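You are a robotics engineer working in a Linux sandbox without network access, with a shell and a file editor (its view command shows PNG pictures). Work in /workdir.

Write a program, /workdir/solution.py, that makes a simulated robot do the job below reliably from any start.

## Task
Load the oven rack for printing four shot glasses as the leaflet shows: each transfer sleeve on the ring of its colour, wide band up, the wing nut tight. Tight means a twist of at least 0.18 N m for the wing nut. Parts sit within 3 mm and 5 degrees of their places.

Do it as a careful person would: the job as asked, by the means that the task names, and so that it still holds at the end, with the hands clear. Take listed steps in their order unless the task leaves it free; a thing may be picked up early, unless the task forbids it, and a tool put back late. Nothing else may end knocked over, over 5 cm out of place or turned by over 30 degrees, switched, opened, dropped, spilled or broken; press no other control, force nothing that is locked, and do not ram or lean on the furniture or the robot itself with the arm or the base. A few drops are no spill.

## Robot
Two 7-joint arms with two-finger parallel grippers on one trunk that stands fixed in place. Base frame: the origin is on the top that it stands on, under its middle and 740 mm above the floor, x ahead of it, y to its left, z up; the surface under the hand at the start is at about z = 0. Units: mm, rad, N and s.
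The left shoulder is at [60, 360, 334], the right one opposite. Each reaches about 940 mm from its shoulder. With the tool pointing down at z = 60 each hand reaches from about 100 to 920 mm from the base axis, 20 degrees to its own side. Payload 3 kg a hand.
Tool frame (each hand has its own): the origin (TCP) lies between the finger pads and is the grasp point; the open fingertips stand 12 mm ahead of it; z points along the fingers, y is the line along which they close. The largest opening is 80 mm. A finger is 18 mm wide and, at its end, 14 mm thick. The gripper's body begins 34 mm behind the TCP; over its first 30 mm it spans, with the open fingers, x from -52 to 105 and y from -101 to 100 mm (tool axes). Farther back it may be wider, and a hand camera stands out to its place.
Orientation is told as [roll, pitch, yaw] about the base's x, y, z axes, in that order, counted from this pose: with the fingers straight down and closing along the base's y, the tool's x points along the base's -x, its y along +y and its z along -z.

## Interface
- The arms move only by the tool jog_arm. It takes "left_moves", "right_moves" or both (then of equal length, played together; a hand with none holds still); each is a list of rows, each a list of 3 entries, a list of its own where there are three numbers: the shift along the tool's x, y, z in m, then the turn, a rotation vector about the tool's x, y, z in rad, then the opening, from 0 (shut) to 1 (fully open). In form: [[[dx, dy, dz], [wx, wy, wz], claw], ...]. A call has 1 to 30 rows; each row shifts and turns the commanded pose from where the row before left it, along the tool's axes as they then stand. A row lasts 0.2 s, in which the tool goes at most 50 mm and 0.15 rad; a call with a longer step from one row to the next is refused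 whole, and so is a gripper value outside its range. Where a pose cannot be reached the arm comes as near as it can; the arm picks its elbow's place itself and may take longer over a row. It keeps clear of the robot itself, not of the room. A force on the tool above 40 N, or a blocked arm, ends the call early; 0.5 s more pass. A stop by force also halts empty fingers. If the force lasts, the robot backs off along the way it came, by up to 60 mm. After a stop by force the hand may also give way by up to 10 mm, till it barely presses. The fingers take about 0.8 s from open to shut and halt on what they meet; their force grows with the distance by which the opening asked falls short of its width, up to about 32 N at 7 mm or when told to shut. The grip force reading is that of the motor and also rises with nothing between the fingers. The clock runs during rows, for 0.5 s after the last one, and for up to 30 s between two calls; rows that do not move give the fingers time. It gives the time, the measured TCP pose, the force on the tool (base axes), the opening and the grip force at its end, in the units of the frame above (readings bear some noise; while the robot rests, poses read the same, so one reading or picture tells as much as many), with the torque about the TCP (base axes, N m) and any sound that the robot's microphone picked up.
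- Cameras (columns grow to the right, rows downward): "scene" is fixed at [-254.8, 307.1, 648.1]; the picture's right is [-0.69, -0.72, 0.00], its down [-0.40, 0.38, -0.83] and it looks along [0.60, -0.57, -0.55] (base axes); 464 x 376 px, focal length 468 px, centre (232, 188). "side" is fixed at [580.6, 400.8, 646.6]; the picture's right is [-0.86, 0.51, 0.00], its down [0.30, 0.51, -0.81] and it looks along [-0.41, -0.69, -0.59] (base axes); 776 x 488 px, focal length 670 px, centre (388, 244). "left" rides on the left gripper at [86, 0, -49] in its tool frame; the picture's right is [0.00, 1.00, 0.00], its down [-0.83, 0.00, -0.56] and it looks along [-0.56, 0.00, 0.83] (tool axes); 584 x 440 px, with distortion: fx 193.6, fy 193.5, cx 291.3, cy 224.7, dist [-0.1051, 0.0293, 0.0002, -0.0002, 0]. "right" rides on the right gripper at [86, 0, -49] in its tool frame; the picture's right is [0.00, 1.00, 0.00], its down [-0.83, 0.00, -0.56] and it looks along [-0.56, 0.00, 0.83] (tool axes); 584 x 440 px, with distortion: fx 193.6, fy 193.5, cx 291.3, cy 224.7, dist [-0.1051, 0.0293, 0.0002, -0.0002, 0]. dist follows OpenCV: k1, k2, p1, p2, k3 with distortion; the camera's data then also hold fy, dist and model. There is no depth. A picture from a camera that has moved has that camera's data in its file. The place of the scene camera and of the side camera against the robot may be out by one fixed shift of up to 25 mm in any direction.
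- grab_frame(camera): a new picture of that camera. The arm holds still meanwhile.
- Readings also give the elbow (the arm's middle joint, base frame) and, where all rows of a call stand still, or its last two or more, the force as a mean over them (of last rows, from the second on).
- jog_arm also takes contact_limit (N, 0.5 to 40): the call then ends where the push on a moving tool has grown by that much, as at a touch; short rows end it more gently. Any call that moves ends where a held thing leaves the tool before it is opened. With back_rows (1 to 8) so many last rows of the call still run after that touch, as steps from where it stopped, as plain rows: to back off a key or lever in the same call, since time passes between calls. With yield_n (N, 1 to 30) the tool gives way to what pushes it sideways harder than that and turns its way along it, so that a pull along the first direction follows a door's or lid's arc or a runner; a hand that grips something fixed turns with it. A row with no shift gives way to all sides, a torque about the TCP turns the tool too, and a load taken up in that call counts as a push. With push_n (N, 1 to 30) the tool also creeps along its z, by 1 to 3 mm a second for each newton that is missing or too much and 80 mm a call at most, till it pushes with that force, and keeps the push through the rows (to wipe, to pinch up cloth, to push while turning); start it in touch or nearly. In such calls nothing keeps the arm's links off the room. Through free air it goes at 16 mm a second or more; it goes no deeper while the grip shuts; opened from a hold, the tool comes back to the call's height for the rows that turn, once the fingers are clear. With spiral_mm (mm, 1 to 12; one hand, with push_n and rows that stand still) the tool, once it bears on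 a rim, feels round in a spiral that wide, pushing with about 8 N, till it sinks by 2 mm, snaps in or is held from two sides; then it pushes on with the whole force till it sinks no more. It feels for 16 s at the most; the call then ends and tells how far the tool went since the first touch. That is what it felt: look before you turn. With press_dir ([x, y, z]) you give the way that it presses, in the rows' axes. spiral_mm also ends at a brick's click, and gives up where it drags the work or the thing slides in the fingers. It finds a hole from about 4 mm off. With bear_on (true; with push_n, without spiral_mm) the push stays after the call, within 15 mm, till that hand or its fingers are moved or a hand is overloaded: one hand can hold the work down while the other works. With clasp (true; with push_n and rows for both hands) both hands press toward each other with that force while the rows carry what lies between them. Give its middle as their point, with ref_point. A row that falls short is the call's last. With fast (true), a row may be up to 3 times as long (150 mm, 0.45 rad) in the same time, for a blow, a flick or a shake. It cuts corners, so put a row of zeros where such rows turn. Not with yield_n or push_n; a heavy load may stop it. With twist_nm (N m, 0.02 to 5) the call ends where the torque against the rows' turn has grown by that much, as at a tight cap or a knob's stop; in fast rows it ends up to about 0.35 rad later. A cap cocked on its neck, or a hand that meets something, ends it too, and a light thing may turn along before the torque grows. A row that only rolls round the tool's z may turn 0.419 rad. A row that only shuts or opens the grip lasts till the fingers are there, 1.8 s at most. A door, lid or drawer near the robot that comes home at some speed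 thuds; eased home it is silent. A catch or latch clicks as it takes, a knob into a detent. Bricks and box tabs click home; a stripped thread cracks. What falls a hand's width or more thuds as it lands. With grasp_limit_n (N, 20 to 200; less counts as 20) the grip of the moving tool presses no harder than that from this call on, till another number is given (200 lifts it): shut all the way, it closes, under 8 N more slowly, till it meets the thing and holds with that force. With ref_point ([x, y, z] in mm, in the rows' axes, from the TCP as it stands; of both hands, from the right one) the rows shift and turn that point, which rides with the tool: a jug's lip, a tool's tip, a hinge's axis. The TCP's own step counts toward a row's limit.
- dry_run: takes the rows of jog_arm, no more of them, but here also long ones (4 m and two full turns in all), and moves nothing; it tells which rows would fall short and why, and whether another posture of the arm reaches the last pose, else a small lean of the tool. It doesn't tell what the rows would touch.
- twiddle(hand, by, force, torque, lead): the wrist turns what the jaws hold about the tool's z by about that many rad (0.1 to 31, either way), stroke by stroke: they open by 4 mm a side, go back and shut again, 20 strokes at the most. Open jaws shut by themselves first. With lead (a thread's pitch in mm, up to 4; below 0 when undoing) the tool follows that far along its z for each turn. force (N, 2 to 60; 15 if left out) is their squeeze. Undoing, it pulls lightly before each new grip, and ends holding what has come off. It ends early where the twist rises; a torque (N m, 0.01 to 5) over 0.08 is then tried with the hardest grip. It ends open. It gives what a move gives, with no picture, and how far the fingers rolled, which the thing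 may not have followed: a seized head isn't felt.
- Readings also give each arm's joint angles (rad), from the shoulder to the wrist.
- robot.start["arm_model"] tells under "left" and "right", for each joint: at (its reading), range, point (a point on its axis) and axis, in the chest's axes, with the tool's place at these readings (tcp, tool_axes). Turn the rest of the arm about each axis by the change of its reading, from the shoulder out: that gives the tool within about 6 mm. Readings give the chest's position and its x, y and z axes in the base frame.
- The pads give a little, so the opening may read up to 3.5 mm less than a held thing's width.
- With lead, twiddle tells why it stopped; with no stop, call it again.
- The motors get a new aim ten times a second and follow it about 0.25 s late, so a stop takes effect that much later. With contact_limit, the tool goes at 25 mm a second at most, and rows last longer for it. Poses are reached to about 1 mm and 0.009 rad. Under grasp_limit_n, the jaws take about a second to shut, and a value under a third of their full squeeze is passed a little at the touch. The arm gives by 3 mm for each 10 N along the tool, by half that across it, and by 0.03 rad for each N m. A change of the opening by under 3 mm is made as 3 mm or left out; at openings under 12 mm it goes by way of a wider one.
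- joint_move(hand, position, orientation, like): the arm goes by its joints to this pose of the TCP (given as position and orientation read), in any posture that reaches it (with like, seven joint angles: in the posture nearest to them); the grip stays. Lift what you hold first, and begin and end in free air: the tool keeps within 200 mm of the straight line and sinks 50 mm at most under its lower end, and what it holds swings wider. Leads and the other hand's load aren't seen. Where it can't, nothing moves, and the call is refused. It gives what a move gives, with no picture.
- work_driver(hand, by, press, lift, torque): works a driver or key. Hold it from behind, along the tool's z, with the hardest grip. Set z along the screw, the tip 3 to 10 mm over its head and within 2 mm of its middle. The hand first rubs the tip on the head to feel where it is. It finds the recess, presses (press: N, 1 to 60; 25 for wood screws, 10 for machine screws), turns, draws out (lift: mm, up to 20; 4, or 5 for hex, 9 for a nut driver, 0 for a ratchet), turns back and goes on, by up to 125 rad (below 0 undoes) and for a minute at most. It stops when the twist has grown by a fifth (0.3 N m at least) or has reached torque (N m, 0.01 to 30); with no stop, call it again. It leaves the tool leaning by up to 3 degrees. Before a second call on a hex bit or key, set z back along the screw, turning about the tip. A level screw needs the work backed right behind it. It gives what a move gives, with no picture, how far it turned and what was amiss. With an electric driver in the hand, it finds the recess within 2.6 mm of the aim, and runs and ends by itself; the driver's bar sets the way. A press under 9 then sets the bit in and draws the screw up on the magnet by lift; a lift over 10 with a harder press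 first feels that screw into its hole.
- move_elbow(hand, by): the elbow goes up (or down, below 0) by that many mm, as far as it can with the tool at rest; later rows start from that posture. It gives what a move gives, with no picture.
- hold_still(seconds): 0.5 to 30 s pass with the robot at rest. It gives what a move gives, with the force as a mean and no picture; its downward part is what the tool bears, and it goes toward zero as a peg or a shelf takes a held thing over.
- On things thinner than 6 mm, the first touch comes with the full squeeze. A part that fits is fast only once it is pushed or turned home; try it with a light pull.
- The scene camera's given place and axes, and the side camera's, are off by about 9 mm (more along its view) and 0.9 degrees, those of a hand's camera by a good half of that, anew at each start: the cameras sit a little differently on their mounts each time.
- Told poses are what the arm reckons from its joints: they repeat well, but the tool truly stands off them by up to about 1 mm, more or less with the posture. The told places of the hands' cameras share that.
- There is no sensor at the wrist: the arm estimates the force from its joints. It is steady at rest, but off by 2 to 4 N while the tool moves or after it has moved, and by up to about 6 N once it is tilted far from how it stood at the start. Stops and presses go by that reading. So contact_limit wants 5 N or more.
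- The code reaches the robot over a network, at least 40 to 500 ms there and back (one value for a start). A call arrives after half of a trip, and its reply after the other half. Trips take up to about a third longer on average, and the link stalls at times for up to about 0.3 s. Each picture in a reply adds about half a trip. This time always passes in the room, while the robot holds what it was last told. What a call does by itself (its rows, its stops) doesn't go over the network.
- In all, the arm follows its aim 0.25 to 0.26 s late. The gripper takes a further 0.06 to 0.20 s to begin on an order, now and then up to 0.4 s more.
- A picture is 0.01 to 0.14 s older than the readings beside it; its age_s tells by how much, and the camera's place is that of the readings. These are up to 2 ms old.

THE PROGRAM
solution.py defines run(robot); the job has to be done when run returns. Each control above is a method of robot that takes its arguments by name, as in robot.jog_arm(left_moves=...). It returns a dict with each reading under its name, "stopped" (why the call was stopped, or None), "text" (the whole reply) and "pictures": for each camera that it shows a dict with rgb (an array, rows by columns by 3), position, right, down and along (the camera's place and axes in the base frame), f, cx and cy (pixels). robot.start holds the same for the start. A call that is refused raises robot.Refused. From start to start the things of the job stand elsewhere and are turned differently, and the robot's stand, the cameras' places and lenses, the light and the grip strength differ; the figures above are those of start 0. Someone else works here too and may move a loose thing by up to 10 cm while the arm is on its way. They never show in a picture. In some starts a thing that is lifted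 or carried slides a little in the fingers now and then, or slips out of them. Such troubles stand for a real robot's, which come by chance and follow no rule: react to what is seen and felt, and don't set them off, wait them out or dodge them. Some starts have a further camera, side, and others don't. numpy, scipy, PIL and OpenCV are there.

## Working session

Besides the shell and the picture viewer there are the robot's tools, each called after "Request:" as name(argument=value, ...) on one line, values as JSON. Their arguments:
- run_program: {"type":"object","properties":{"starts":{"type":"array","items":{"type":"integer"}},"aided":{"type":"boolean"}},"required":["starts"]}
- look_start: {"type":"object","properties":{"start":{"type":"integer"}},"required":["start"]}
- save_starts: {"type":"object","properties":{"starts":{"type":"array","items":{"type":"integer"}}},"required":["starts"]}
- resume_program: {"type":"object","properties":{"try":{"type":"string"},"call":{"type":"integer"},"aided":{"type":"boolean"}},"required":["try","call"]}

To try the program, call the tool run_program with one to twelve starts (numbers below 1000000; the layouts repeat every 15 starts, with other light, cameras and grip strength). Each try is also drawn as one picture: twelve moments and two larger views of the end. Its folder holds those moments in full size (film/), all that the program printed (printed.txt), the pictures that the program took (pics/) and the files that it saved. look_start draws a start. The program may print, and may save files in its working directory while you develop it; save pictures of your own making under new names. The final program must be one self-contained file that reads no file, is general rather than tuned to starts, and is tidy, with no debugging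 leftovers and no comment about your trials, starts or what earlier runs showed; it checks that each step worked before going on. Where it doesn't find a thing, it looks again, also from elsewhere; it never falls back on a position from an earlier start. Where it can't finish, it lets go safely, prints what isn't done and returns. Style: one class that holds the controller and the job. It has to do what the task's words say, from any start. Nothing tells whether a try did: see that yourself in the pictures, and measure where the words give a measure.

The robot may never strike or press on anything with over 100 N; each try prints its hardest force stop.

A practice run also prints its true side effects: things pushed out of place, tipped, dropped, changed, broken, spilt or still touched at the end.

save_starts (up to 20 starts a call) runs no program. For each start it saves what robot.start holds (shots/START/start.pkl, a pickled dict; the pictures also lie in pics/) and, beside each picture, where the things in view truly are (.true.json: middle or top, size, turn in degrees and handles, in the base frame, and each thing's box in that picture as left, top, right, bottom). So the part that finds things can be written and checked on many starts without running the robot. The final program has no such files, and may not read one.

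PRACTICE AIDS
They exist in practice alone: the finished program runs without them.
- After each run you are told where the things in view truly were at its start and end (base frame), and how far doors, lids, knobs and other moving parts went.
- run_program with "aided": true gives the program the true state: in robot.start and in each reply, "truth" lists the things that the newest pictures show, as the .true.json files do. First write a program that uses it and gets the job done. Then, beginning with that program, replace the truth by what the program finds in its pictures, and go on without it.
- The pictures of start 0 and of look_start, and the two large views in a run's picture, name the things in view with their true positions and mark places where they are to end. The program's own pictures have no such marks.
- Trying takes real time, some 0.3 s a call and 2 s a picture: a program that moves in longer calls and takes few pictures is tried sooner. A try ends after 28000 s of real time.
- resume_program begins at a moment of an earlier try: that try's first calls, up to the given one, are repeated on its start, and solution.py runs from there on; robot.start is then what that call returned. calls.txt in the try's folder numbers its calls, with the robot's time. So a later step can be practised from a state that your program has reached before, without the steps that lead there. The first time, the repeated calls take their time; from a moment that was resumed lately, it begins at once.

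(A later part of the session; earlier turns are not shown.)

```bash
cd /workdir; cat src/e_job.py src/f_tail.py
```

```text
    # ---- handling one part ----

    def carry_to(self, foot, yaw, **options):
        """Moves the hand straight so that its part is square to the table at a place; False if it does not get there."""
        axes = turn(2, yaw) @ turn(1, self.held.lean) @ self.held.axes.T
        tcp = foot - axes @ self.held.foot
        return self.line(tcp, axes, **options) and length(self.pose()[0] - tcp) < 4

    def held_pose(self):
        tcp, axes = self.pose()
        return tcp + axes @ self.held.foot, axes @ self.held.axes

    def hangs(self):
        """Whether the fingers still have their part."""
        return abs(self.reading('width') - self.held.sort.width) < 3.5 and self.reading('finger_force') > 1.2

    def has_slid(self):
        return (PADS - self.held.foot) @ self.held.axes[:, 2] > self.held.sort.hold + 4

    def measure_held(self, view):
        """Finds how the part sits in the fingers."""
        held, (tcp, tool), view = self.held, self.pose(), copy(view)
        up, view.load = held.axes[:, 2], NO_BALLS
        frame = np.stack([np.cross((0, 1, 0), up), (0, 1, 0), up], 1)
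        spread = (2, 1, 1, .5, 1.5, .001 if held.name in ROUND else 2)

        def in_hand(p):
            spin = Rotation.from_rotvec(frame @ p[3:] / 50).as_matrix()
            return PADS + spin @ (held.foot - PADS) + frame @ p[:3], spin @ held.axes

        def fit(guess):
            def stage(p):
                foot, axes = in_hand(guess + p)
                return view, tcp + tool @ foot, tool @ axes

            fitted, quality = match([(held.name, NO_BALLS, stage)], spread, SEARCH)
            return quality, guess + fitted

        quality, change = fit(np.zeros(6))
        if quality < .55:
            guesses = product(range(5, -21, -5), (-10, 0, 10), (0,) if held.name in ROUND else (-6.5, 0, 6.5))
            fits = [fit(np.array([0, 0, drop, 0., tilt, spin])) for drop, tilt, spin in guesses]
            merits = [found - .004 * (abs(p[2]) + abs(p[5])) - .012 * abs(p[4]) for found, p in fits]
            if max(merits) > quality + .04:
                quality, change = fit(fits[np.argmax(merits)][1])
        if quality > .33:
            held.foot, held.axes = in_hand(change)

    def sight(self, part):
        """Looks whether a loose part is still about where it was, and takes over its place."""
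        found = self.refit(part, [self.look()], (6, 4, 2.5, 1.5))
        if found.quality > .35:
            put(part, found.foot, found.axes)
        return found.quality > .35

    def fetch(self, part, hold):
        """Takes a part from the table; True once it hangs in the fingers at the hover."""
        sort, way, axes = hold.sort, hold.pick, attitude(hold.pick.yaw, hold.pick.pitch)
        if not self.travel(way.q):
            return False
        self.grip(sort.opening)
        grasp, start = thing(part.name, PADS, part.yaw, part.lean), part.yaw
        grasp.axes, grasp.sort = axes.T @ grasp.axes, sort
        grasp.foot = PADS - sort.hold * grasp.axes[:, 2] - (0, hold.side * sort.aside, 0)

        def reach(height, **options):
            tool = part.axes @ grasp.axes.T
            tcp = part.foot + height * UP - tool @ grasp.foot
            return self.line(tcp, tool, **options) and length(self.pose()[0] - tcp) < 4

        care = dict(contact_limit=10) if self.leeway else {}
        there = self.sight(part) and reach(25, **care) and self.sight(part) and reach(22, **care) and reach(0, contact_limit=7)
        self.held = grasp
        if there:
            self.grip(sort.squeeze)
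            there = self.hangs()
        if not there:
            self.grip(sort.opening)
        foot = self.held_pose()[0]
        self.carry_to(np.array([*foot[:2], max(foot[2], clear_height(part))]), part.yaw, step=8.)
        self.carry_to(way.hover, start)
        if there and self.hangs():
            self.parts = [other for other in self.parts if other is not part]
            self.measure_held(self.look())
            return True
        self.held = None
        return False

    def aim(self, seat):
        """Measures the rack and the held part in one picture; gives the place for its foot, or None if the rack is gone."""
        view = self.look()
        self.measure_held(view)
        rings = self.rack.foot + np.vstack(SHAPES['rack'].rims) @ self.rack.axes.T
        if not self.sight_rack(view, rise=1) and in_sight(view, rings, self.blockers()).mean() > .25:
            return None
        return self.goal(self.held.name, seat).foot

    def insert(self, seat, yaw):
        """Lowers the held part onto its peg or rod; True once it is down."""
        sort = SORTS[self.held.name]
        for attempt in range(4):
            for _ in range(4):
                foot = self.aim(seat)
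                if foot is None or not self.hangs():
                    return False
                above = foot + (sort.entry + 7 - sort.seat) * UP
                now, axes = self.held_pose()
                if length((now - above) * (1, 1, .1)) < .5 and length(axes[:2, 2]) < .02:
                    break
                if not self.carry_to(above, yaw) and self.now['stopped']:
                    return False
            down = foot + (sort.release - sort.seat) * UP
            if self.carry_to(above - 11 * UP, yaw, step=2.5, contact_limit=6):
                self.carry_to(down - 1.5 * UP, yaw, contact_limit=6)
            elif attempt and not sort.soft:
                self.jog([(np.zeros(3), np.zeros(3))] * 3, push_n=8, spiral_mm=3, press_dir=(-UP @ self.pose()[1]).tolist())
                self.measure_held(self.look())
                self.carry_to(self.held_pose()[0], yaw)
            if self.held_pose()[0][2] < down[2] + min((sort.entry - sort.release) / 3, 7):
                return True
            self.carry_to(above, yaw, step=8.)
        return False

    def square(self, yaw):
        """Turns the seated cross back by as much as it has turned in the fingers."""
        self.measure_held(self.look())
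        (tcp, tool), axes = self.pose(), self.held_pose()[1]
        self.line(tcp, turn(2, fold(yaw - np.arctan2(axes[1, 0], axes[0, 0]))) @ tool)

    def stand(self, foot, yaw):
        """Lowers the held part onto the table; True once it is down."""
        self.measure_held(self.look())
        self.carry_to(foot + 25 * UP, yaw)
        self.carry_to(foot - UP, yaw, contact_limit=6)
        return self.held_pose()[0][2] < foot[2] + 20

    def deliver(self, part, goal, way, yaw):
        """Takes the held part to a place, lets go of it there and draws back; True if it is seen there."""
        sort = self.held.sort
        if not (self.travel(way.q) and self.hangs()):
            return False
        self.held.lean = goal.lean
        down = self.insert(goal.seat, yaw) if goal.seat else self.stand(goal.foot, yaw)
        foot = self.held_pose()[0]
        if down and goal.seat and part.name == 'cross':
            self.square(yaw)
        if down:
            self.grip(sort.opening)
        self.carry_to(np.array([*foot[:2], max(foot[2], clear_height(goal))]), yaw)
        self.carry_to(way.hover, yaw)
        if not down:
            return False
        self.held, part.seat, part.lean = None, goal.seat, goal.lean
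        view, foot[2] = self.look(), goal.foot[2]
        spins = np.arange(-12, 12) * np.pi / 48 if part.name == 'cross' else [0.]
        found = max((self.refit(thing(part.name, foot, yaw + spin, goal.lean), [view]) for spin in spins),
                    key=lambda fit: fit.quality)
        put(part, foot, found.axes)
        self.parts.append(part)
        return found.quality > .25

    def transfer(self, part, goal, hold):
        """Takes a part to a place on the rack or on the table, else back; True if it is seen at the goal."""
        yaw = hold.place.yaw + part.yaw - hold.pick.yaw
        if part.name == 'cross':
            yaw = yaw - fold(yaw - goal.yaw, np.pi / 2)
        if self.fetch(part, hold) and self.has_slid() and self.deliver(part, copy(part), hold.pick, part.yaw):
            self.fetch(part, hold)
        way = hold.place if self.held else hold.pick
        if self.held and self.deliver(part, goal, way, yaw) and (self.in_place(part) or not goal.seat):
            return True
        self.mishaps.append(way.q)
        if self.held and self.hangs():
            self.deliver(part, copy(part), hold.pick, part.yaw)
        if self.held and self.hangs():
            raise Unfinished(f'a {part.name} could not be put down')
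        self.held = None
        self.grip(hold.sort.opening)
        return False

    def free_spots(self, part):
        """Places amid those where parts have stood, well apart and in easy reach, with the most room around them."""
        spots = table_points(0, 10).reshape(-1, 3)
        hull = cv2.convexHull(np.float32(self.ground))
        known = np.array([cv2.pointPolygonTest(hull, spot[:2], True) for spot in spots]) > -25
        spots = spots[known & (abs(length((spots - SHOULDER)[:, :2]) - 350) < 130) & (self.off_rack(spots) > 45)]
        room = self.room_gap(np.hstack([spots + 40 * UP, np.zeros((len(spots), 1))])[:, None], self.posts(part))
        chosen = []
        for spot in spots[np.argsort(-room)][:(room > SORTS[part.name].radius + 15).sum()]:
            if all(length(spot - other) > 40 for other in chosen):
                chosen.append(spot)
        return chosen[:12]

    def access(self, part, options, posts):
        """How well the hand gets at a part, summed over some holds."""
        return sum(np.clip(max(way.ease for way in self.strokes(part, hold, posts)), 0, .5) for hold in options)

    def relay(self, part, goal, least):
        """A free spot from where a part can be taken in a better hold, and the hold to get it there; or None.

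        A part on its side is stood up, or else laid down where it can be stood up from.
        """
        stands = [thing(part.name, spot, np.arctan2(*(spot - SHOULDER)[1::-1])) for spot in self.free_spots(part)]
        stops = [(stand, goal) for stand in stands]
        posts = self.posts(part)
        if not stands or self.access(part, holds(part), posts) <= least / 2:
            return None
        if part.lean:
            upright = max(stands, key=lambda stand: self.access(stand, holds(part)[:4], posts))
            beds = [lying(part.name, stand.foot, yaw) for stand in stands for yaw in YAWS[::4]]
            stops += [(bed, upright) for bed in beds if self.room_gap(balls_of(bed), posts) > 5]
        for stop, end in stops:
            first = self.plan_transfer(part, stop)
            if first and first.ease > least:
                second = self.plan_transfer(stop, end, part)
                if second and second.ease > least:
                    return stop, first
        return None

    def plan_nudge(self, part, posts):
        """The way to swivel or push a fallen part to where it can be taken."""
        best, least = SimpleNamespace(ease=0.), min(self.leeway + 2, self.room_gap(balls_of(part), posts) - .5)
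        for beds, ways in [*swivels(part), *pushes(part)] if part.lean else ():
            if best.ease > .5 or min(self.room_gap(balls_of(bed), posts) for bed in beds) < least:
                continue
            access = self.access(beds[-1], holds(part), posts)
            for way in ways if access > best.ease else ():
                points = np.array([way.start + 140 * UP, way.start, way.end, way.end + 110 * UP])
                ease, q = self.postures(np.tile(points, (len(way.axes), 1, 1)), way.axes, way.opening, posts)
                gap = ball_gap(placed(hand_balls(self.hand, way.opening), way.axes, way.start), balls_of(part))
                ease = np.minimum(ease, access) * (gap > way.margin)
                if ease.max() > best.ease:
                    best, way.ease, way.q, way.axes = way, ease.max(), q[ease.argmax()], way.axes[ease.argmax()]
        return best

    def nudge(self, part):
        """Gets a fallen part into the open without lifting it; False if there is no way to."""
        way = self.plan_nudge(part, self.posts(part))
        if way.ease < .04:
            return False
        self.mishaps.append(way.q)
        self.grip(way.opening)
        if self.travel(way.q):
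            if self.line(way.start, way.axes, contact_limit=7):
                self.line(way.end, way.axes, contact_limit=7)
                self.grip(min(way.opening, 2 * SORTS[part.name].radius - 2))
                self.grip(way.opening)
            self.line(self.pose()[0] + 110 * UP)
        return True

    def plan_clearing(self, part):
        """A loose neighbour that keeps the hand from a part, a free spot for it, and the hold; or None."""
        others = sorted((other for other in self.parts if not other.seat and other is not part),
                        key=lambda other: length(other.foot - middle_of(part)))
        rooms = [self.posts(part, *others[:count]) for count in range(5)]
        gains = np.diff([self.access(part, holds(part), posts) or min(self.plan_nudge(part, posts).ease, .3) for posts in rooms])
        for other in (other for other, gain in zip(others, gains) if gain > .15):
            for spot in self.free_spots(other):
                stop = thing(other.name, spot, other.yaw)
                away = length(spot - middle_of(part)) > max(160, length(other.foot - middle_of(part)) + 40)
                hold = away and self.plan_transfer(other, stop)
                if hold:
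                    return other, stop, hold
        return None

    def shift_rack(self, to):
        """Lifts the rack a little by its rod and stands it at a place close by; True if it is seen afterwards."""
        best = (.15,)
        posts = self.posts()
        posts = posts[length(posts[:, :2] - self.rack.foot[:2]) > 8]
        for pitch in np.radians([34, 26, 42, 50]):
            axes = attitude(YAWS, pitch)
            pads = np.array([(*self.rack.foot[:2], 150), (*self.rack.foot[:2], ROD_HOLD), (*to, ROD_HOLD), (*to, 150)])
            ease, q = self.postures(pads - apply(axes, PADS)[:, None], axes, 30, posts)
            best = max(best, (ease.max(), axes[ease.argmax()], q[ease.argmax()]), key=lambda option: option[0])
        if len(best) == 1 or not self.travel(best[2]):
            return True
        self.grip(30)
        if not self.sight_rack(self.look()):
            return False
        start, there, lead = self.rack.foot, np.array([*to, 0.]), ROD_HOLD * UP - best[1] @ PADS
        if self.line(start + lead + 30 * UP, best[1]) and self.line(start + lead, best[1], contact_limit=7):
            self.grip(0, grasp_limit_n=20)
            if self.grip(0, grasp_limit_n=200) > 4:
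                self.line(start + lead + 7 * UP, step=3.)
                self.line(there + lead + 7 * UP, step=4.)
                self.line(there + lead - UP, step=2.)
            self.grip(30)
        foot = (self.pose()[0] - lead) * (1, 1, 0)
        self.line(foot + lead + 45 * UP, best[1])
        self.shifted = self.shifted + (foot - start)[:2]
        self.move_rack(thing('rack', foot, self.rack.yaw))
        return self.sight_rack(self.look())

    def make_room(self):
        """Shifts the rack if that brings its pegs into better reach."""
        for _ in range(3):
            to = self.plan_rack_shift()
            if to is None or self.shift_rack(to):
                return
            self.survey()

    # ---- the wing nut ----

    def floor_ways(self, spot, yaws, pitch, posts):
        """For each tool yaw, the way straight down until the open hand is just above a spot on the table."""
        axes = attitude(yaws, np.radians(pitch))
        balls = placed(hand_balls(self.hand, 60), axes[0], np.zeros(3))
        tcp = np.array([*spot[:2], max(1 - (balls[:, 2] - balls[:, 3]).min(), 1.2 + abs(axes[0, 2]) @ (9, 0, 12))])
        ease, q = self.postures(np.tile([tcp + 130 * UP, tcp], (len(yaws), 1, 1)), axes, 60, posts)
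        return [SimpleNamespace(tcp=tcp, axes=axes[k], ease=ease[k], q=q[k]) for k in range(len(yaws))]

    def plan_rescue(self, nut):
        """The ways to take a dropped nut and to set it down where it can be turned again, if possible nearer to upright."""
        posts, yaw = self.posts(nut), np.arctan2(-nut.axes[0, 0], nut.axes[1, 0])
        yaw += np.pi * (nut.axes[:, 2] @ heading(yaw) < 0)
        posts[length(posts[:, :2] - nut.foot[:2]) < 120, 2:] -= self.leeway
        spots = self.free_spots(nut)
        rightings = sorted(RIGHTINGS * bool(nut.lean), key=lambda way: max(np.degrees(nut.lean) - abs(way[2] - way[1]), 30))
        for skew, before, after in rightings + REMOVALS:
            pick, = self.floor_ways(nut.foot + 16 * nut.axes[:, 2], [yaw + np.radians(skew)], before, posts)
            best = (0, None)
            for spot in spots if pick.ease > .1 else ():
                again = self.floor_ways(spot, YAWS + np.radians(RIGHTINGS[0][0] - skew), RIGHTINGS[0][1], posts)
                again = np.mean([np.roll(np.clip([way.ease for way in again], 0, .6), k) for k in range(-3, 4)], 0)
                for place, later in zip(self.floor_ways(spot, YAWS, after, posts), again):
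                    best = max(best, ((place.ease > .1) * (min(place.ease, .4) + later), place), key=lambda option: option[0])
            if best[0]:
                return pick, best[1]
        return None, None

    def rescue(self, nut):
        """Takes a dropped nut, by the tips of its wings if it can, and sets it down better; False if there is no way to."""
        pick, place = self.plan_rescue(nut)
        if not (pick and self.travel(pick.q)):
            return False
        self.grip(60)
        if all(self.line(pick.tcp + height * UP, pick.axes, contact_limit=7) for height in (25, 1)):
            self.line(pick.tcp - 2.8 * UP, pick.axes, step=.3)
            self.grip(0)
        self.line(self.pose()[0] + 130 * UP)
        for way in (place, pick):
            if 1.5 < self.reading('width') < 50 and self.travel(way.q):
                self.line(way.tcp + 2 * UP, way.axes, contact_limit=6)
                self.grip(60)
                self.line(way.tcp + 130 * UP)
        return True

    def plan_turning(self, nut):
        """The yaw and posture above the nut from which the hand, pointing down, can roll by half a turn."""
        points = np.tile(nut.foot + np.outer([75, 16, 8], UP), (len(YAWS), 1, 1))
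        posts = self.posts(nut)
        ease, q = self.postures(points, attitude(YAWS, 0), 56, posts[length(posts[:, :2] - nut.foot[:2]) > 8], np.pi + .1)
        return SimpleNamespace(ease=ease.max(), q=q[ease.argmax()], yaw=YAWS[ease.argmax()])

    def nut_views(self, way):
        """Three pictures over half a turn of the hand above the nut."""
        if not self.travel(way.q):
            raise Unfinished('the hand has no way to the wing nut')
        views = [self.look()]
        for _ in range(2):
            self.roll(np.pi / 2)
            views.append(self.look())
        return views

    def spot_nut(self, views):
        """The nut's height and yaw on its rod, by its colour."""
        yaws, feet = np.arange(0, np.pi, .05), self.rack.foot + np.outer(np.arange(92, 122, .5), UP)
        points = feet[:, None, None] + BRASS @ inverse(turn(2, yaws))
        score = np.mean([sample(likeness(chroma(view.rgb) - view.white, 'brass').astype(np.float32), project(view, points))
                         for view in views], (0, 3))
        height, yaw = np.unravel_index(cv2.GaussianBlur(score, (0, 0), 1.5).argmax(), score.shape)
        if score[height, yaw] < .6:
            raise Unfinished('the wing nut is not to be seen on its rod')
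        return thing('nut', feet[height], yaws[yaw], seat='rod')

    def run_down(self, tcp, spare):
        """Turns the nut by half turns until it holds the twist twice running. spare: the roll left for the first stroke."""
        stalls, twist = 0, 0.
        for _ in range(40):
            if self.grip(0) < 10:
                break
            made = self.roll(spare, .13, twist_nm=.3)
            stalls = stalls + 1 if self.now['stopped'] and made < .25 else 0
            if self.now['stopped']:
                made += self.roll(min(spare - made, .1), .05)
            spare, loaded = spare - made, self.reading('wrist_torque')[2]
            self.grip(56)
            before, twist = twist, loaded - self.reading('wrist_torque')[2]
            if before > SNUG and twist > TIGHT and made < 1 or stalls == 4:
                return True
            if spare < .1:
                spare -= self.roll(-np.pi)
                self.line(tcp, attitude(self.reading('orientation')[2], 0))
        self.grip(56)
        return False

    def tighten(self):
        """Tightens the wing nut with the left hand, which has the room to roll above it."""
        if not self.travel(AWAY):
            raise Unfinished('the right arm cannot make room at the wing nut')
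        self.hand = 'left'
        way = self.plan_turning(next(part for part in self.parts if part.name == 'nut'))
        if way.ease <= 0:
            raise Unfinished('the hand has no room to turn the wing nut')
        self.grip(56)
        views = self.nut_views(way)
        self.find_rack(views)
        nut = loose = self.spot_nut(views)
        for _ in range(3):
            spare = (nut.yaw - way.yaw) % np.pi
            self.roll(-spare)
            tcp, axes = self.on_rack(0, 0, NUT_SEAT + 15.5), attitude(way.yaw + spare - np.pi, 0)
            tight = self.line(tcp + 32 * UP, axes) and self.line(tcp, axes, contact_limit=7) and self.run_down(tcp, spare)
            self.line(self.pose()[0] + 65 * UP)
            nut = self.spot_nut(self.nut_views(way))
            if tight and nut.foot[2] < max(NUT_SEAT + 2, loose.foot[2] - 6):
                return
        raise Unfinished('the wing nut is not tight')

    # ---- the job ----

    def seats(self, name):
        """The places of a sort on the rack, the nearest to the arm first."""
        if name in ('cross', 'nut'):
            return ['rod']
        return sorted(PEGS, key=lambda colour: length((self.on_rack(*PEGS[colour], 0) - SHOULDER)[:2]))

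    def goal(self, name, seat):
        return thing(name, self.on_rack(*PEGS.get(seat, (0, 0)), SORTS[name].seat),
                     self.rack.yaw + np.pi / 4 * (name == 'cross'), seat=seat)

    def in_place(self, part):
        """Whether a part is on its seat, and the cross square over the glasses."""
        return part.seat and (part.name != 'cross' or abs(fold(part.yaw - self.goal('cross', 'rod').yaw, np.pi / 2)) < ASKEW)

    def open_seats(self, name):
        taken = [part.seat for part in self.parts if part.name == name and self.in_place(part)]
        return [seat for seat in self.seats(name) if seat not in taken]

    def plan_next(self, name):
        """The handiest transfer that brings a part of a sort nearer to one of the open seats; or None."""
        loose = sorted((part for part in self.parts if part.name == name and not self.in_place(part)),
                       key=lambda part: -length((part.foot - SHOULDER)[:2]))
        pairs = [(part, self.goal(name, seat)) for seat in self.open_seats(name)
                 for part in loose if part.colour in (False, seat) and not (part.lean and name == 'nut')]
        if not pairs:
            return None
        options = []
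        for part, goal in pairs if name == 'sleeve' else pairs[:len(loose)]:
            hold = None if part.lean and name == 'wrap' else self.plan_transfer(part, goal)
            options.append((hold.ease if hold else -1, part, goal, hold))
            if options[-1][0] > .5:
                break
        ease, part, goal, hold = max(options, key=lambda option: option[0])
        if ease < .25 and not part.seat:
            goal, hold = self.relay(part, goal, max(ease + .15, 0)) or (goal, hold)
        return (part, goal, hold) if hold else self.plan_clearing(part)

    def load_next(self, name):
        """Makes the next transfer, at need with less than the usual margins; False if the table has to be surveyed."""
        last_resort = self.rescue if name == 'nut' else self.nudge
        for leeway in (0., 2., 4.):
            self.leeway = leeway
            plan = self.plan_next(name)
            done = plan and self.transfer(*plan)
            if plan or any(last_resort(part) for part in self.parts if part.name == name):
                break
        self.leeway = 0.
        return done

    def inspect(self, name):
        """Whether all parts of a sort are seen on their seats from around the rack."""
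        views = self.views_from(RACK_STATIONS, self.rack.foot)
        return all(self.shows(part, views) for part in self.parts if part.name == name)

    def load_all(self, name):
        """One step of the leaflet."""
        setbacks, place = 0, None
        for _ in range(24):
            if name != 'nut' and (place is None or length(self.rack.foot - place) > 10):
                self.make_room()
                place = self.rack.foot
            if not self.open_seats(name):
                if name == 'nut' or self.inspect(name):
                    return
            elif self.load_next(name):
                continue
            setbacks += 1
            if setbacks > 9:
                break
            self.survey(name)
            if not self.open_seats(name):
                return
        raise Unfinished(f'a {name} is not to be seen' if self.missing(name) else f'a {name} would not go on the rack')

    def withdraw(self):
        """Stands down whatever is still held and takes the hand out of the way."""
        if self.held and self.hangs():
            self.line(self.pose()[0] - self.held_pose()[0][2] * UP, contact_limit=6)
            self.grip(self.held.sort.opening)
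        self.held, tcp = None, self.pose()[0]
        self.line(np.array([*tcp[:2], max(tcp[2], 180)]), contact_limit=15)
        self.travel(PARKED)

    def run(self):
        steps = ['the glasses', 'the sleeves', 'the wraps', 'the cross', 'the wing nut', 'tightening it']
        try:
            for hand in SIDE:
                self.hand = hand
                self.line(np.array([*self.pose()[0][:2], max(self.pose()[0][2], 380)]))
            self.travel(PARKED)
            self.hand = 'right'
            self.survey()
            for name in SORTS:
                self.load_all(name)
                steps.pop(0)
            self.tighten()
            print('The rack is loaded and the wing nut is tight.')
        except (Unfinished, self.robot.Refused) as reason:
            print(f'Stopped: {reason}. Not done: {", ".join(steps)}.')
        self.withdraw()


def run(robot):
    RackLoader(robot).run()
```

```bash
cd /workdir; cat src/c_see.py; cat dev/st.py; cat dev/build.py; cat dev/hook.py; ls runs | tail -30
```

```text
    # ---- seeing ----

    def look(self):
        """A picture from the hand's camera, with all that is needed to measure in it."""
        picture = self.robot.grab_frame(camera=self.hand)['pictures'][self.hand]
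        rgb = cv2.GaussianBlur(picture['rgb'].astype(np.float32), (0, 0), .6)
        shade = np.log(rgb + 20)
        tcp, axes = self.pose()
        finger = FINGER + [0, self.reading('width') / 2, 0, 1.5]
        robot = [placed(np.vstack([finger, finger * [1, -1, 1, 1]]), axes, tcp), self.other_arm()]
        robot += arm_balls(self.hand, self.reading('joint angles'))[:3]
        told = Rotation.from_matrix(np.stack([picture[key] for key in ('right', 'down', 'along')], 1)).as_matrix()
        view = SimpleNamespace(
            rgb=rgb, told=(picture['position'], told), focal=(picture['f'], picture['fy']), dist=picture['dist'],
            centre=(picture['cx'] - .5, picture['cy'] - .5), robot=np.vstack(robot), load=placed(self.load(), axes, tcp),
            floor=np.median(length(shade[2:] - shade[:-2])), grey=np.median(rgb[::4, ::4]),
            white=np.median(chroma(rgb[::4, ::4]), (0, 1)))
        return remount(view, self.mount[self.hand])

    def views_from(self, stations, origin=(0, 0, 0)):
        """Pictures from those stations (x, y, z, yaw, pitch in degrees) that the hand can get to."""
        views = []
        for x, y, z, yaw, pitch in stations:
            axes = attitude(np.radians(yaw + np.array([0, -12, 12])), np.radians(pitch))
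            points = (np.add(origin, (x, y, z)) - axes @ EYE)[:, None]
            ease, q = self.postures(points, axes, self.opening[self.hand], self.posts())
            if ease.max() > .3 and self.travel(q[(ease - [0, .2, .2]).argmax()]):
                views.append(self.look())
        return views

    def blockers(self, *left_out):
        """The balls of all known parts that may hide something."""
        return np.vstack([NO_BALLS] + [balls_of(part) for part in self.parts
                                       if not any(part is other for other in left_out)])

    def refit(self, item, views, reaches=(4, 2.5, 1.5), rise=.001, tilt=.001):
        """A copy of a thing, moved to where the pictures show it, with the quality of the fit."""
        def stage(view):
            return lambda p: (view, item.foot + p[:3], Rotation.from_rotvec(p[3:] / 50).as_matrix() @ item.axes)

        blockers, found = self.blockers(item), copy(item)
        views = sorted((view for view in views if in_sight(view, item.foot[None] + 10 * UP)[0]),
                       key=lambda view: length(view.eye - item.foot))[:8] or views[:1]
        spread = (8, 8, rise, tilt, tilt, 8 if item.lean or item.name not in ROUND else .001)
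        fitted, found.quality = match([(item.name, blockers, stage(view)) for view in views], spread, reaches)
        put(found, *stage(None)(fitted)[1:])
        return found

    def spot_rack(self, views):
        """Where the four coloured rings most likely lie."""
        layers = [from_above(view, PLATE) for view in views]
        tint = blend([(chroma(rgb) - view.white, weight) for view, (rgb, weight) in zip(views, layers)])
        rings = {}
        for colour in PEGS:
            like = likeness(tint, colour).astype(np.float32)
            rings[colour] = cv2.filter2D(like, -1, disc(24, 36)) - cv2.filter2D(like, -1, disc(39, 47))
        best = (-1, None)
        for yaw in np.radians(np.arange(0, 360, 2)):
            scores = np.array([np.roll(rings[colour], -np.rint(turn(2, yaw)[:2, :2] @ peg / CELL).astype(int), (0, 1))
                               for colour, peg in PEGS.items()])
            score = scores.mean(0) + scores.min(0)
            if score.max() > best[0]:
                best = score.max(), thing('rack', next(peaks(score, 1, 0))[0], fold(yaw))
        return best[1]

    def rings_agree(self, rack, views):
        """Whether the rings in sight have the colours that they would have with the rack at that place."""
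        marks = []
        for view, (colour, peg) in product(views, PEGS.items()):
            points = rack.foot + circle(RING_RADIUS - 5, PLATE, peg) @ rack.axes.T
            rgb = sample(view.rgb, project(view, points))[in_sight(view, points, self.blockers())]
            marks += list(likeness(chroma(rgb) - view.white, colour))
        return np.mean(marks or 0) > .35

    def sight_rack(self, view, rise=.001):
        """Looks whether the rack is still about where it was, and takes over its place."""
        rack = self.refit(self.rack, [view], (8, 6, 4, 2.5, 1.5), rise)
        seen = rack.quality > .4 and self.rings_agree(rack, [view])
        if seen:
            self.move_rack(rack)
        return seen

    def calibrate(self, rack, views):
        """Fits the rack, with its load, and the camera's seat on the hand together; False if they are not borne out."""
        def stage(view, item, mount):
            return lambda p: (remount(view, mount + p[3:]),
                              rack.foot + (*p[:2], 0) + turn(2, p[2] / 100) @ (item.foot - rack.foot),
                              turn(2, p[2] / 100) @ item.axes)

        before, fits = self.rack, []
        self.move_rack(rack)
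        items = [rack] + [part for part in self.parts if part.seat and part.name in ('wrap', 'cross')]
        for tilt in [np.zeros(3), *circle(3.5, 0, count=8)]:
            mount = self.mount[self.hand] + (0, 0, 0, *tilt)
            sights = [(item.name, self.blockers(item), stage(view, item, mount)) for view in views for item in items]
            fits.append((*match(sights, [30] * 3 + [10] * 3 + [2] * 3, (8, 6, 4, 3, 2, 1.5, 1.5)), mount))
            if fits[-1][1] > .55:
                break
        fitted, quality, mount = max(fits, key=lambda fit: fit[1])
        remounted = [remount(view, mount + fitted[3:]) for view in views]
        self.move_rack(thing('rack', rack.foot + (*fitted[:2], 0), rack.yaw + fitted[2] / 100))
        if quality < .4 or not self.rings_agree(self.rack, remounted):
            self.move_rack(before)
            return False
        self.mount[self.hand], views[:] = mount + fitted[3:], remounted
        return True

    def find_rack(self, views):
        return len(views) > 2 and (self.rack and self.calibrate(self.rack, views) or self.calibrate(self.spot_rack(views), views))

    def move_rack(self, rack):
        """Takes over a new place of the rack, for all that sits on it too."""
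        for part in self.parts:
            if part.seat:
                change = rack.axes @ self.rack.axes.T
                put(part, rack.foot + change @ (part.foot - self.rack.foot), change @ part.axes)
        self.rack = rack

    def spot_parts(self, views, name, count):
        """Up to so many parts of a sort that stand on the table: by rim and colour, then by their whole outline."""
        z = {'cross': 2., 'nut': 12.}.get(name, SORTS[name].height)
        inside = blend([(np.dstack([chroma(rgb) - view.white, rgb.mean(2) / view.grey]), weight)
                        for view in views for rgb, weight in [from_above(view, z)]])
        inside = cv2.filter2D(inside.astype(np.float32), -1, disc(0, .8 * SORTS[name].radius))
        tint, grey = inside[..., :2], inside[..., 2]
        colours = np.array([likeness(tint, colour) for colour in PEGS])
        suits = {'glass': (grey > .6) & (length(tint) < .25), 'sleeve': colours.max(0) > .3,
                 'nut': likeness(tint, 'brass') > .3}.get(name, (grey < .75) & (length(tint) < .3))
        yaws, field = [0.] if name in ROUND else np.arange(0, 2 * np.pi / SORTS[name].fold, .08), edges_from_above(views, z)
        scores = np.array([outline_score(field, thing(name, (0, 0, 0), yaw)) for yaw in yaws])
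        score = scores.max(0) * (suits & (self.off_rack(table_points(0)) > 5))
        turned, colour, found, kept = scores.argmax(0), colours.argmax(0), [], []
        for foot, cell in peaks(score, count + 3, 25):
            part = self.refit(thing(name, foot, yaws[turned[cell]], colour=name == 'sleeve' and list(PEGS)[colour[cell]]), views)
            part.quality += .3 * score[cell]
            if score[cell] > .2 and part.quality > (.75 if self.outlying(foot) else .57):
                found.append(part)
        for part in sorted(found, key=lambda part: -part.quality):
            if all(length(part.foot - other.foot) > 25 and (not part.colour or part.colour != other.colour) for other in kept):
                kept.append(part)
        return kept[:count]

    def fallen_fits(self, views, name, lean):
        """Fits of a round part, started with a lean at the free places where its outline shows best."""
        sort, places, height = SORTS[name], table_points(0), middle_of(lying(name, (0, 0), 0., lean))[2]
        yaws, field = np.arange(0, np.pi, .07), edges_from_above(views, height)
        scores = np.array([outline_score(field, lying(name, (0, 0), yaw, lean)) for yaw in yaws])
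        taken = np.vstack([self.blockers(), self.clutter[self.clutter[:, 3] > 2 * height + 12]])[:, :2]
        free = (cKDTree(taken).query(places[..., :2])[0] > sort.radius + 4) & (places[..., 1] > self.wall + sort.radius - 8)
        score, turned = scores.max(0) * (free & ~self.outlying(places) & (self.off_rack(places) > -20)), scores.argmax(0)
        flat = lean == np.pi / 2
        for (middle, cell), along, quarter in product(peaks(score, 16, 12), (-12, 0, 12), range(2 if flat else 4)):
            yaw = yaws[turned[cell]] + quarter * np.pi / 2
            propped = {} if flat and self.off_rack(middle) > 45 else dict(rise=6, tilt=4)
            yield self.refit(lying(name, middle + along * heading(yaw), yaw, lean), views, SEARCH, **propped)

    def spot_fallen(self, views, name):
        """A round part that lies on its side or leans on something, if there is one; takes more pictures of its ends."""
        fits = [fit for lean in (np.pi / 2, 1., .7) for fit in self.fallen_fits(views, name, lean)]
        part = max(fits, key=lambda fit: fit.quality - .15 * abs(fit.axes[2, 2]))
        if part.quality < .42:
            return []
        views += self.views_from([(*out * heading(part.yaw)[:2], z, 0, 34) for out, z in END_STATIONS], middle_of(part))
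        part = self.refit(part, views, **dict(rise=6, tilt=4) if abs(part.axes[2, 2]) > .05 else {})
        colours = sorted(set(PEGS) - {other.colour for other in self.parts}) if name == 'sleeve' else [False]
        way = max(both_ways(part, colours), key=lambda way: self.topness(way, views) + .15 * way.axes[2, 2])
        return [way] if part.quality > .5 + .15 * abs(part.axes[2, 2]) else []

    def spot_dropped_nut(self, views):
        """The nut in whatever way it has come to lie, if it is there: by its colour, then by its outline."""
        brass = blend([(likeness(chroma(rgb) - view.white, 'brass')[..., None], weight)
                       for view in views for rgb, weight in [from_above(view, 10)]])
        score, found = cv2.filter2D(brass[..., 0], -1, disc(0, 14)), []
        for (middle, cell), yaw, lean in product(peaks(score, 2, 40), YAWS[::4], np.radians([0, 90, 126, 170])):
            nut = thing('nut', middle, yaw, lean)
            put(nut, middle + 10 * (UP - nut.axes[:, 2]), nut.axes @ turn(2, np.pi / 2))
            found.append(self.refit(nut, views, SEARCH, rise=4, tilt=10))
            found[-1].quality += 2 * score[cell]
        nut = max(found, key=lambda fit: fit.quality)
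        nut.lean = np.arccos(nut.axes[2, 2])
        upright = thing('nut', nut.foot * (1, 1, nut.foot[2] > 4), nut.yaw)
        return [nut if nut.lean > .55 else upright] if nut.quality > 1.4 else []

    def walls(self, part, views, heights):
        """The chroma and the brightness of a round part's wall at some heights, for each picture that shows it there."""
        for view in views:
            eye = (view.eye - part.foot) @ part.axes - heights[-1] * UP
            rim = (SORTS[part.name].radius + .5) * heading(np.arctan2(eye[1], eye[0]) + np.linspace(-.4, .4, 5))
            points = part.foot + (rim + np.outer(heights, UP)[:, None]) @ part.axes.T
            seen = in_sight(view, points, self.blockers(part))
            if length(eye[:2]) > .3 * length(eye) and seen.mean() > .6:
                rgb = sample(view.rgb, project(view, points))[seen]
                yield chroma(rgb) - view.white, rgb.max(-1).mean() / view.grey

    def topness(self, part, views):
        """How much a lying part's top looks like one: a sleeve has its wide band there, a glass no shadowed mouth."""
        if part.name == 'sleeve':
            return np.median([likeness(tint, part.colour).mean() for tint, _ in self.walls(part, views, BAND)] or 0)
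        points, marks = part.foot + np.array([[(x, y, 80) for y in (-5, 0, 5)] for x in (-8, 10)]) @ part.axes.T, []
        for view in views:
            ray = view.eye - points[0, 1]
            if ray @ part.axes[:, 2] > .3 * length(ray) and in_sight(view, points, self.blockers()).all():
                upper, lower = sample(view.rgb, project(view, points))
                marks.append(np.log(upper.mean() / lower.mean()))
        return np.median(marks or 0)

    def shows(self, part, views):
        """Whether the pictures bear out a part on its seat: a sleeve by its wide band, a wrap by its dark, plain wall."""
        if part.name == 'sleeve':
            return np.median([likeness(tint, part.seat).mean() for tint, _ in self.walls(part, views, BAND)] or 1) > .25
        if part.name == 'wrap':
            return np.median([light + 2 * length(tint).mean() for tint, light in self.walls(part, views, MOTIF)] or 0) < .75
        return self.refit(part, views, rise=3).quality > .35

    def off_rack(self, points):
        return (abs((points - self.rack.foot) @ self.rack.axes)[..., :2] - PLATE_HALF).max(-1)

    def outlying(self, points):
        """Which points lie far from all the places where parts have stood, once there are such."""
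        away = cKDTree(self.ground).query(points[..., :2])[0]
        return (away > 130) & np.isfinite(away)

    def find_wall(self, views):
        """The first long line on the table beyond the rack and the parts, else a line just beyond them."""
        outermost = min(item.foot[1] for item in self.parts + [self.rack])
        field, places = edges_from_above(views, 0), table_points(0)
        lines = cv2.blur(-field[abs(places[:, 0, 0] - 300) < 220, :, 0].mean(0)[None], (3, 1))[0]
        lines[places[0, :, 1] > outermost - 25] = 0
        return places[0, lines.argmax(), 1] + 3 if lines.max() > .4 else outermost - 45

    def map_clutter(self, views):
        """Upright posts that cover all else that stands on the table; specks in the air are left out."""
        clouds = [stereo(view, sorted(views, key=lambda other: length(other.eye - view.eye)
                                      + 200 * length(other.axes[:, 2] - view.axes[:, 2]))[1:5]) for view in views]
        sure = [cloud[cKDTree(np.vstack(clouds[:k] + clouds[k + 1:])).query(cloud, 4)[0][:, -1] < 7]
                for k, cloud in enumerate(clouds)]
        points = np.vstack(sure)
        points = points[(points[:, 2] > 12) & (self.off_rack(points) > 14) & (points[:, 1] > self.wall + 25)
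                        & (length(points[:, :2] - SHOULDER[:2]) > 130) & (length(points[:, :2] + SHOULDER[:2] * (-1, 1)) > 130)]
        known = self.blockers()
        points = points[(length(points[:, None, :2] - known[:, :2]) - known[:, 3]).min(1, initial=99) > 13]
        points = points[cKDTree(points).query(points, 12)[0][:, -1] < 15]
        uncovered, posts = points[np.argsort(-points[:, 2])], []
        while len(uncovered):
            x, y, z = uncovered[0]
            radius = 6 + z / 16
            if np.ptp(points[length(points[:, :2] - (x, y)) < 3 * radius], axis=0).max() > z / 4:
                posts.append((x, y, radius, z + 3))
            uncovered = uncovered[length(uncovered[:, :2] - (x, y)) > 1.4 * radius]
        return np.reshape(posts, (-1, 4))

    def survey(self, doubted=None):
        """Finds the rack, the loose parts and all that is in the way, each time from somewhat different places.

        doubted: a sort whose seated parts have to be seen again.
        """
        self.parts = [part for part in self.parts if part.seat]
        self.clutter, offset = np.vstack([self.clutter, UNSEEN]), self.random.uniform(-20, 20, 3) * bool(self.rack)
        views = self.views_from(HIGH_STATIONS, offset)
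        if not self.find_rack(views):
            views += self.views_from(SPARE_STATIONS, offset)
            if not self.find_rack(views):
                raise Unfinished('the rack is not to be seen')
        high = len(views)
        views += self.views_from(RACK_STATIONS, self.rack.foot)
        self.calibrate(self.rack, views)
        self.parts = [part for part in self.parts if part.name != doubted or self.shows(part, views)]
        for spare in (SPARE_STATIONS, ()):
            self.parts = [part for part in self.parts if part.seat]
            if doubted == 'nut' and self.missing('nut'):
                self.parts += self.spot_dropped_nut(views)
            for name in ('sleeve', 'wrap', 'cross', 'nut', 'glass'):
                self.parts += self.spot_parts(views, name, self.missing(name)) if self.missing(name) else []
            if not any(map(self.missing, SORTS)):
                break
            views += self.views_from(spare, offset)
        for part in self.parts:
            if not part.seat:
                found = self.refit(part, views, (2, 1.5))
                propped = self.refit(part, views, (8, 6, 4, 2.5, 1.5), rise=8, tilt=8)
                if propped.quality > found.quality + .12 and propped.foot[2] > 2:
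                    found = propped
                put(part, found.foot, found.axes)
                self.ground = np.vstack([self.ground, part.foot[:2]])
        self.wall = self.find_wall(views)
        self.clutter = self.map_clutter(views[:high])
        for name in [name for name in ROUND for _ in range(self.missing(name))]:
            self.parts += self.spot_fallen(views, name)
            self.clutter = self.map_clutter(views[:high])

    def missing(self, name):
        return len(self.seats(name)) - sum(part.name == name for part in self.parts)
import sys,pickle,time; sys.path.insert(0,'/workdir/dev')
import build; exec(build.source())
np.set_printoptions(precision=2,suppress=True,linewidth=220)
def log(run): return pickle.load(open('/workdir/runs/%s/log.pkl'%run,'rb'))
def at(run,k=None,L=None):
    x=RackLoader.__new__(RackLoader); L=L or log(run)
    e=L[-1 if k is None else k]; vars(x).update(pickle.load(open('/workdir/runs/%s/state.pkl'%run,'rb')) if k is None else e['state']); x.now=e['now']
    return x
def view_of(x,e):
    x.now=e['now']; x.robot=SimpleNamespace(grab_frame=lambda camera:{'pictures':{camera:e['picture']}}); return x.look()
def drawmap(x,out,s=1.1):
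    im=np.full((int(800*s),int(860*s),3),255,np.uint8); P=lambda p:(int((80-p[1])*s),int((760-p[0])*s))
    for p in sorted(x.posts(),key=lambda p:p[3]):
        c=cv2.applyColorMap(np.uint8([[min(p[3],255)]]),cv2.COLORMAP_JET)[0,0]; cv2.circle(im,P(p),int(p[2]*s),tuple(map(int,c)),-1)
    for v in range(0,800,100): cv2.putText(im,str(v),P((v,75)),0,.4,(0,0,0)); cv2.putText(im,str(-v),P((-20,-v)),0,.4,(0,0,0))
    cv2.line(im,P((0,x.wall)),P((760,x.wall)),(0,0,0)); 
    for p in x.parts: cv2.putText(im,p.name,P(p.foot),0,.4,(0,0,0))
    cv2.imwrite(out,im)
_at=at
def at(run,k=None,L=None):
    x=_at(run,k,L)
    for p in x.parts+[x.rack]:
        if p is not None and not hasattr(p,'lean'): p.lean=0.
    return x
import sys
R=lambda f:open('/workdir/src/'+f).read()
def source(): return ''.join(map(R,['a_head.py','b_math.py','b_see.py','c_init.py','d_move.py','c_see.py','e_job.py','f_tail.py']))
if __name__=='__main__':
    s=source()
    if 'final' not in sys.argv: s+=open('/workdir/dev/hook.py').read()
    if 'resume' in sys.argv:
        import pickle,base64,re
        run,n,code=sys.argv[2],int(sys.argv[3]),open(sys.argv[4]).read()
        L=pickle.load(open('/workdir/runs/%s/log.pkl'%run,'rb')); e=[e for e in L if e['n']<=n][-1]
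        T=open('/workdir/runs/%s/trace.txt'%run).read(); extra=0
        print('state of call',e['n'],e['stack'],'-> resume at call',n+extra)
        s=s.replace('RESUME = None','RESUME = %r'%((base64.b64encode(pickle.dumps(e['state'])),n+extra,code),))
    if 'exp' in sys.argv:
        import pickle,base64
        s=s.replace('RESUME = None','RESUME = %r'%((base64.b64encode(pickle.dumps({})),0,open(sys.argv[2]).read()),))
    compile(s,'solution.py','exec'); open('/workdir/solution.py','w').write(s); print(len(s.split('\n')),'lines')


# ---------- development hook ----------
import pickle, time, builtins, traceback, copy as _copy
np.set_printoptions(precision=2, suppress=True, linewidth=240)
_T = open('trace.txt', 'w')
def say(*a): builtins.print(*a, file=_T, flush=True)
def _brief(o):
    if isinstance(o, SimpleNamespace):
        if hasattr(o, 'rgb'): return 'view'
        if hasattr(o, 'name'): return '<%s%s %s y%.0f%s%s%s>' % (o.name, ':' + o.colour if getattr(o, 'colour', 0) else '', o.foot, np.degrees(o.yaw), ' tilt%.1f' % np.degrees(np.arccos(min(o.axes[2, 2], 1))) if o.axes[2, 2] < .99999 else '', ' q%.2f' % o.quality if hasattr(o, 'quality') else '', ' @' + o.seat if o.seat else '')
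        return '{' + ' '.join('%s=%s' % (k, _brief(v)) for k, v in vars(o).items() if k not in ('q',)) + '}'
    if isinstance(o, (list, tuple)): return '[' + ' '.join(map(_brief, o)) + ']' if len(o) < 6 else '[%d]' % len(o)
    if isinstance(o, np.ndarray): return str(o) if o.size < 10 and o.ndim < 2 else 'arr%s' % (o.shape,)
    if isinstance(o, (float, np.floating)): return '%.2f' % o
    return str(o)
class Rec:
    def __init__(s, r): s.r = r; s.Refused = r.Refused; s.start = r.start; s.n = 0; s.log = []; s.last = 'right'; s.seen = {}; s.truth = []; s.sounds = []
    def __getattr__(s, name):
        def f(**k):
            cpu = min(time.process_time() - getattr(s, 'cpu0') if 'cpu0' in vars(s) else 0, 30); was = s.ctl.now; t0 = vars(s).get('t0', 0)
            try: o = getattr(s.r, name)(**k)
            except s.r.Refused as e:
                say('      REFUSED', name, k.get('position'), str(e)[:160]); raise
            s.n += 1; s.t0 = o.get('t', t0)
            if name == 'joint_move':
                dq = np.subtract(o[k['hand'] + '_joint angles'], was[k['hand'] + '_joint angles']); extra = o['t'] - t0 - cpu - 1.04 - 1.4 * abs(dq).max(); off = abs(np.subtract(o[k['hand'] + '_joint angles'], k['like'])).max()
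                say('      JM extra %.1f cpu %.1f dq %.2f off %.2f' % (extra, cpu, abs(dq).max(), off))
            if name == 'grab_frame':
                c = s.ctl; s.truth = o.get('truth') or []
                s.log.append(dict(n=s.n, picture=o['pictures'][k['camera']], now={a: b for a, b in c.now.items() if a != 'pictures'}, truth=s.truth, stack=list(STACK),
                                  state=_copy.deepcopy({a: b for a, b in vars(c).items() if a not in ('robot', 'now') and not callable(b)})))
                say('      #%d pic [%d]' % (s.n, len(s.log) - 1))
                for t in [t for t in s.truth if 'yaw' in t and 'tilt' in t]:
                    old = s.seen.setdefault(t['name'], [])
                    if not any(length(np.subtract(t['centre'], p[0])) < 1.8 and abs(t['tilt'] - p[1]) < 2 for p in old):
                        if len(s.log) > 8: say('        TRUTH', t['name'], t['centre'], 'yaw', t['yaw'], 'tilt', t['tilt'], t['foot_top_z'])
                        old.append((t['centre'], t['tilt']))
            else:
                if name == 'dry_run': say('      dry', o.get('text')); return o
                h = k.get('hand') or ('left' if 'left_moves' in k else 'right' if 'right_moves' in k else s.last); s.last = h
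                ex = {a: b for a, b in k.items() if a not in ('left_moves', 'right_moves', 'hand', 'position', 'orientation', 'like')}
                more = {a: b for a, b in o.items() if not a.startswith(('left', 'right', 'chest', 'stop')) and a not in ('t', 'stopped', 'text', 'pictures', 'truth')}
                say('      #%d %s %s t%.0f' % (s.n, name[:5], h[0], o['t']), o[h + '_position'], np.degrees(o[h + '_orientation']).round().astype(int).tolist(), 'F', o[h + '_force'], 'Tz', o[h + '_wrist_torque'][2], 'w', o[h + '_width'], o[h + '_finger_force'],
                    *(['q', np.round(o[h + '_joint angles'], 1).tolist()] if 'like' in k else []), ex or '', ('STOP ' + str(o['stopped'])[:150]) if o['stopped'] else '', more or '')
            s.cpu0 = time.process_time()
            return o
        return f
STACK = []
def _wrap(name, fn):
    def g(self, *a, **k):
        if name in LOUD: say('%s> %s %s' % (' ' * len(STACK), name, ' '.join(map(_brief, a))))
        STACK.append(name); t = time.time()
        try: r = fn(self, *a, **k)
        finally: STACK.pop()
        if not (name == 'refit' and ('survey' in STACK or 'unchanged' in STACK)): say('%s< %s %s = %s%s' % (' ' * len(STACK), name, '' if name in LOUD else ' '.join(map(_brief, a)), _brief(r), ' (%.0fs)' % (time.time() - t) if time.time() - t > 3 else ''))
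        return r
    return g
MUTE = set('floor_ways rings_agree in_place open_seats topness walls reading other_arm load roll pose joints jog line grip on_rack posts room_gap arm_ease postures strokes travel_ease route leg swing travel look blockers off_rack missing seats move_rack goal run has_slid carry_to hangs held_pose'.split())
LOUD = set('rescue plan_next plan_clearing withdraw survey transfer fetch insert deliver tighten shift_rack relay set_down inspect'.split())
for _n, _f in list(vars(RackLoader).items()):
    if callable(_f) and not _n.startswith('_') and _n not in MUTE: setattr(RackLoader, _n, _wrap(_n, _f))
RESUME = None
def run(robot):
    rec = Rec(robot); x = rec.ctl = RackLoader(rec); t = time.time()
    try:
        if RESUME:
            import base64; vars(x).update(pickle.loads(base64.b64decode(RESUME[0]))); rec.n = RESUME[1]; exec(RESUME[2], dict(globals(), x=x, rec=rec))
        else: x.run()
    except Exception: say(traceback.format_exc()); raise
    finally:
        say('END real %.0f s, robot %.0f s, %d calls, %d pics' % (time.time() - t, x.now['t'], rec.n, len(rec.log)))
        pickle.dump(rec.log, open('log.pkl', 'wb')); pickle.dump({a: b for a, b in vars(x).items() if a not in ('robot', 'now') and not callable(b)}, open('state.pkl', 'wb'))
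061_start86
062_start90
063_start82
064_start86
065_start90
066_start90
067_start206
067_start207
067_start208
067_start209
067_start210
067_start211
067_start212
067_start213
067_start214
067_start215
067_start216
067_start217
068_start218
068_start219
068_start220
068_start221
068_start222
068_start223
068_start224
068_start225
068_start226
068_start227
068_start228
068_start229
```

```bash
cd /workdir; ls runs/068_start228; cat runs/068_start228/printed.txt; cat runs/068_start228/calls.txt | tail -30
```

```text
calls.txt
film
film.png
pics
printed.txt
solution.py
Stopped: the hand has no room to turn the wing nut. Not done: tightening it.
529 750.5 s joint_move
530 751.6 s jog_arm
531 751.7 s grab_frame
532 753.9 s jog_arm
533 754.1 s grab_frame
534 755.0 s jog_arm
535 756.6 s jog_arm
536 757.9 s jog_arm
537 759.3 s jog_arm
538 761.4 s jog_arm
539 761.6 s grab_frame
540 764.1 s joint_move
541 766.1 s joint_move
542 768.1 s joint_move
543 770.6 s joint_move
544 772.7 s joint_move
545 772.9 s grab_frame
546 774.2 s jog_arm
547 774.4 s grab_frame
548 776.2 s jog_arm
549 777.4 s jog_arm
550 778.5 s jog_arm
551 779.3 s jog_arm
552 780.6 s jog_arm
553 780.7 s grab_frame
554 782.7 s joint_move
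555 785.2 s joint_move
556 787.1 s joint_move
557 788.1 s jog_arm
558 789.0 s joint_move
```

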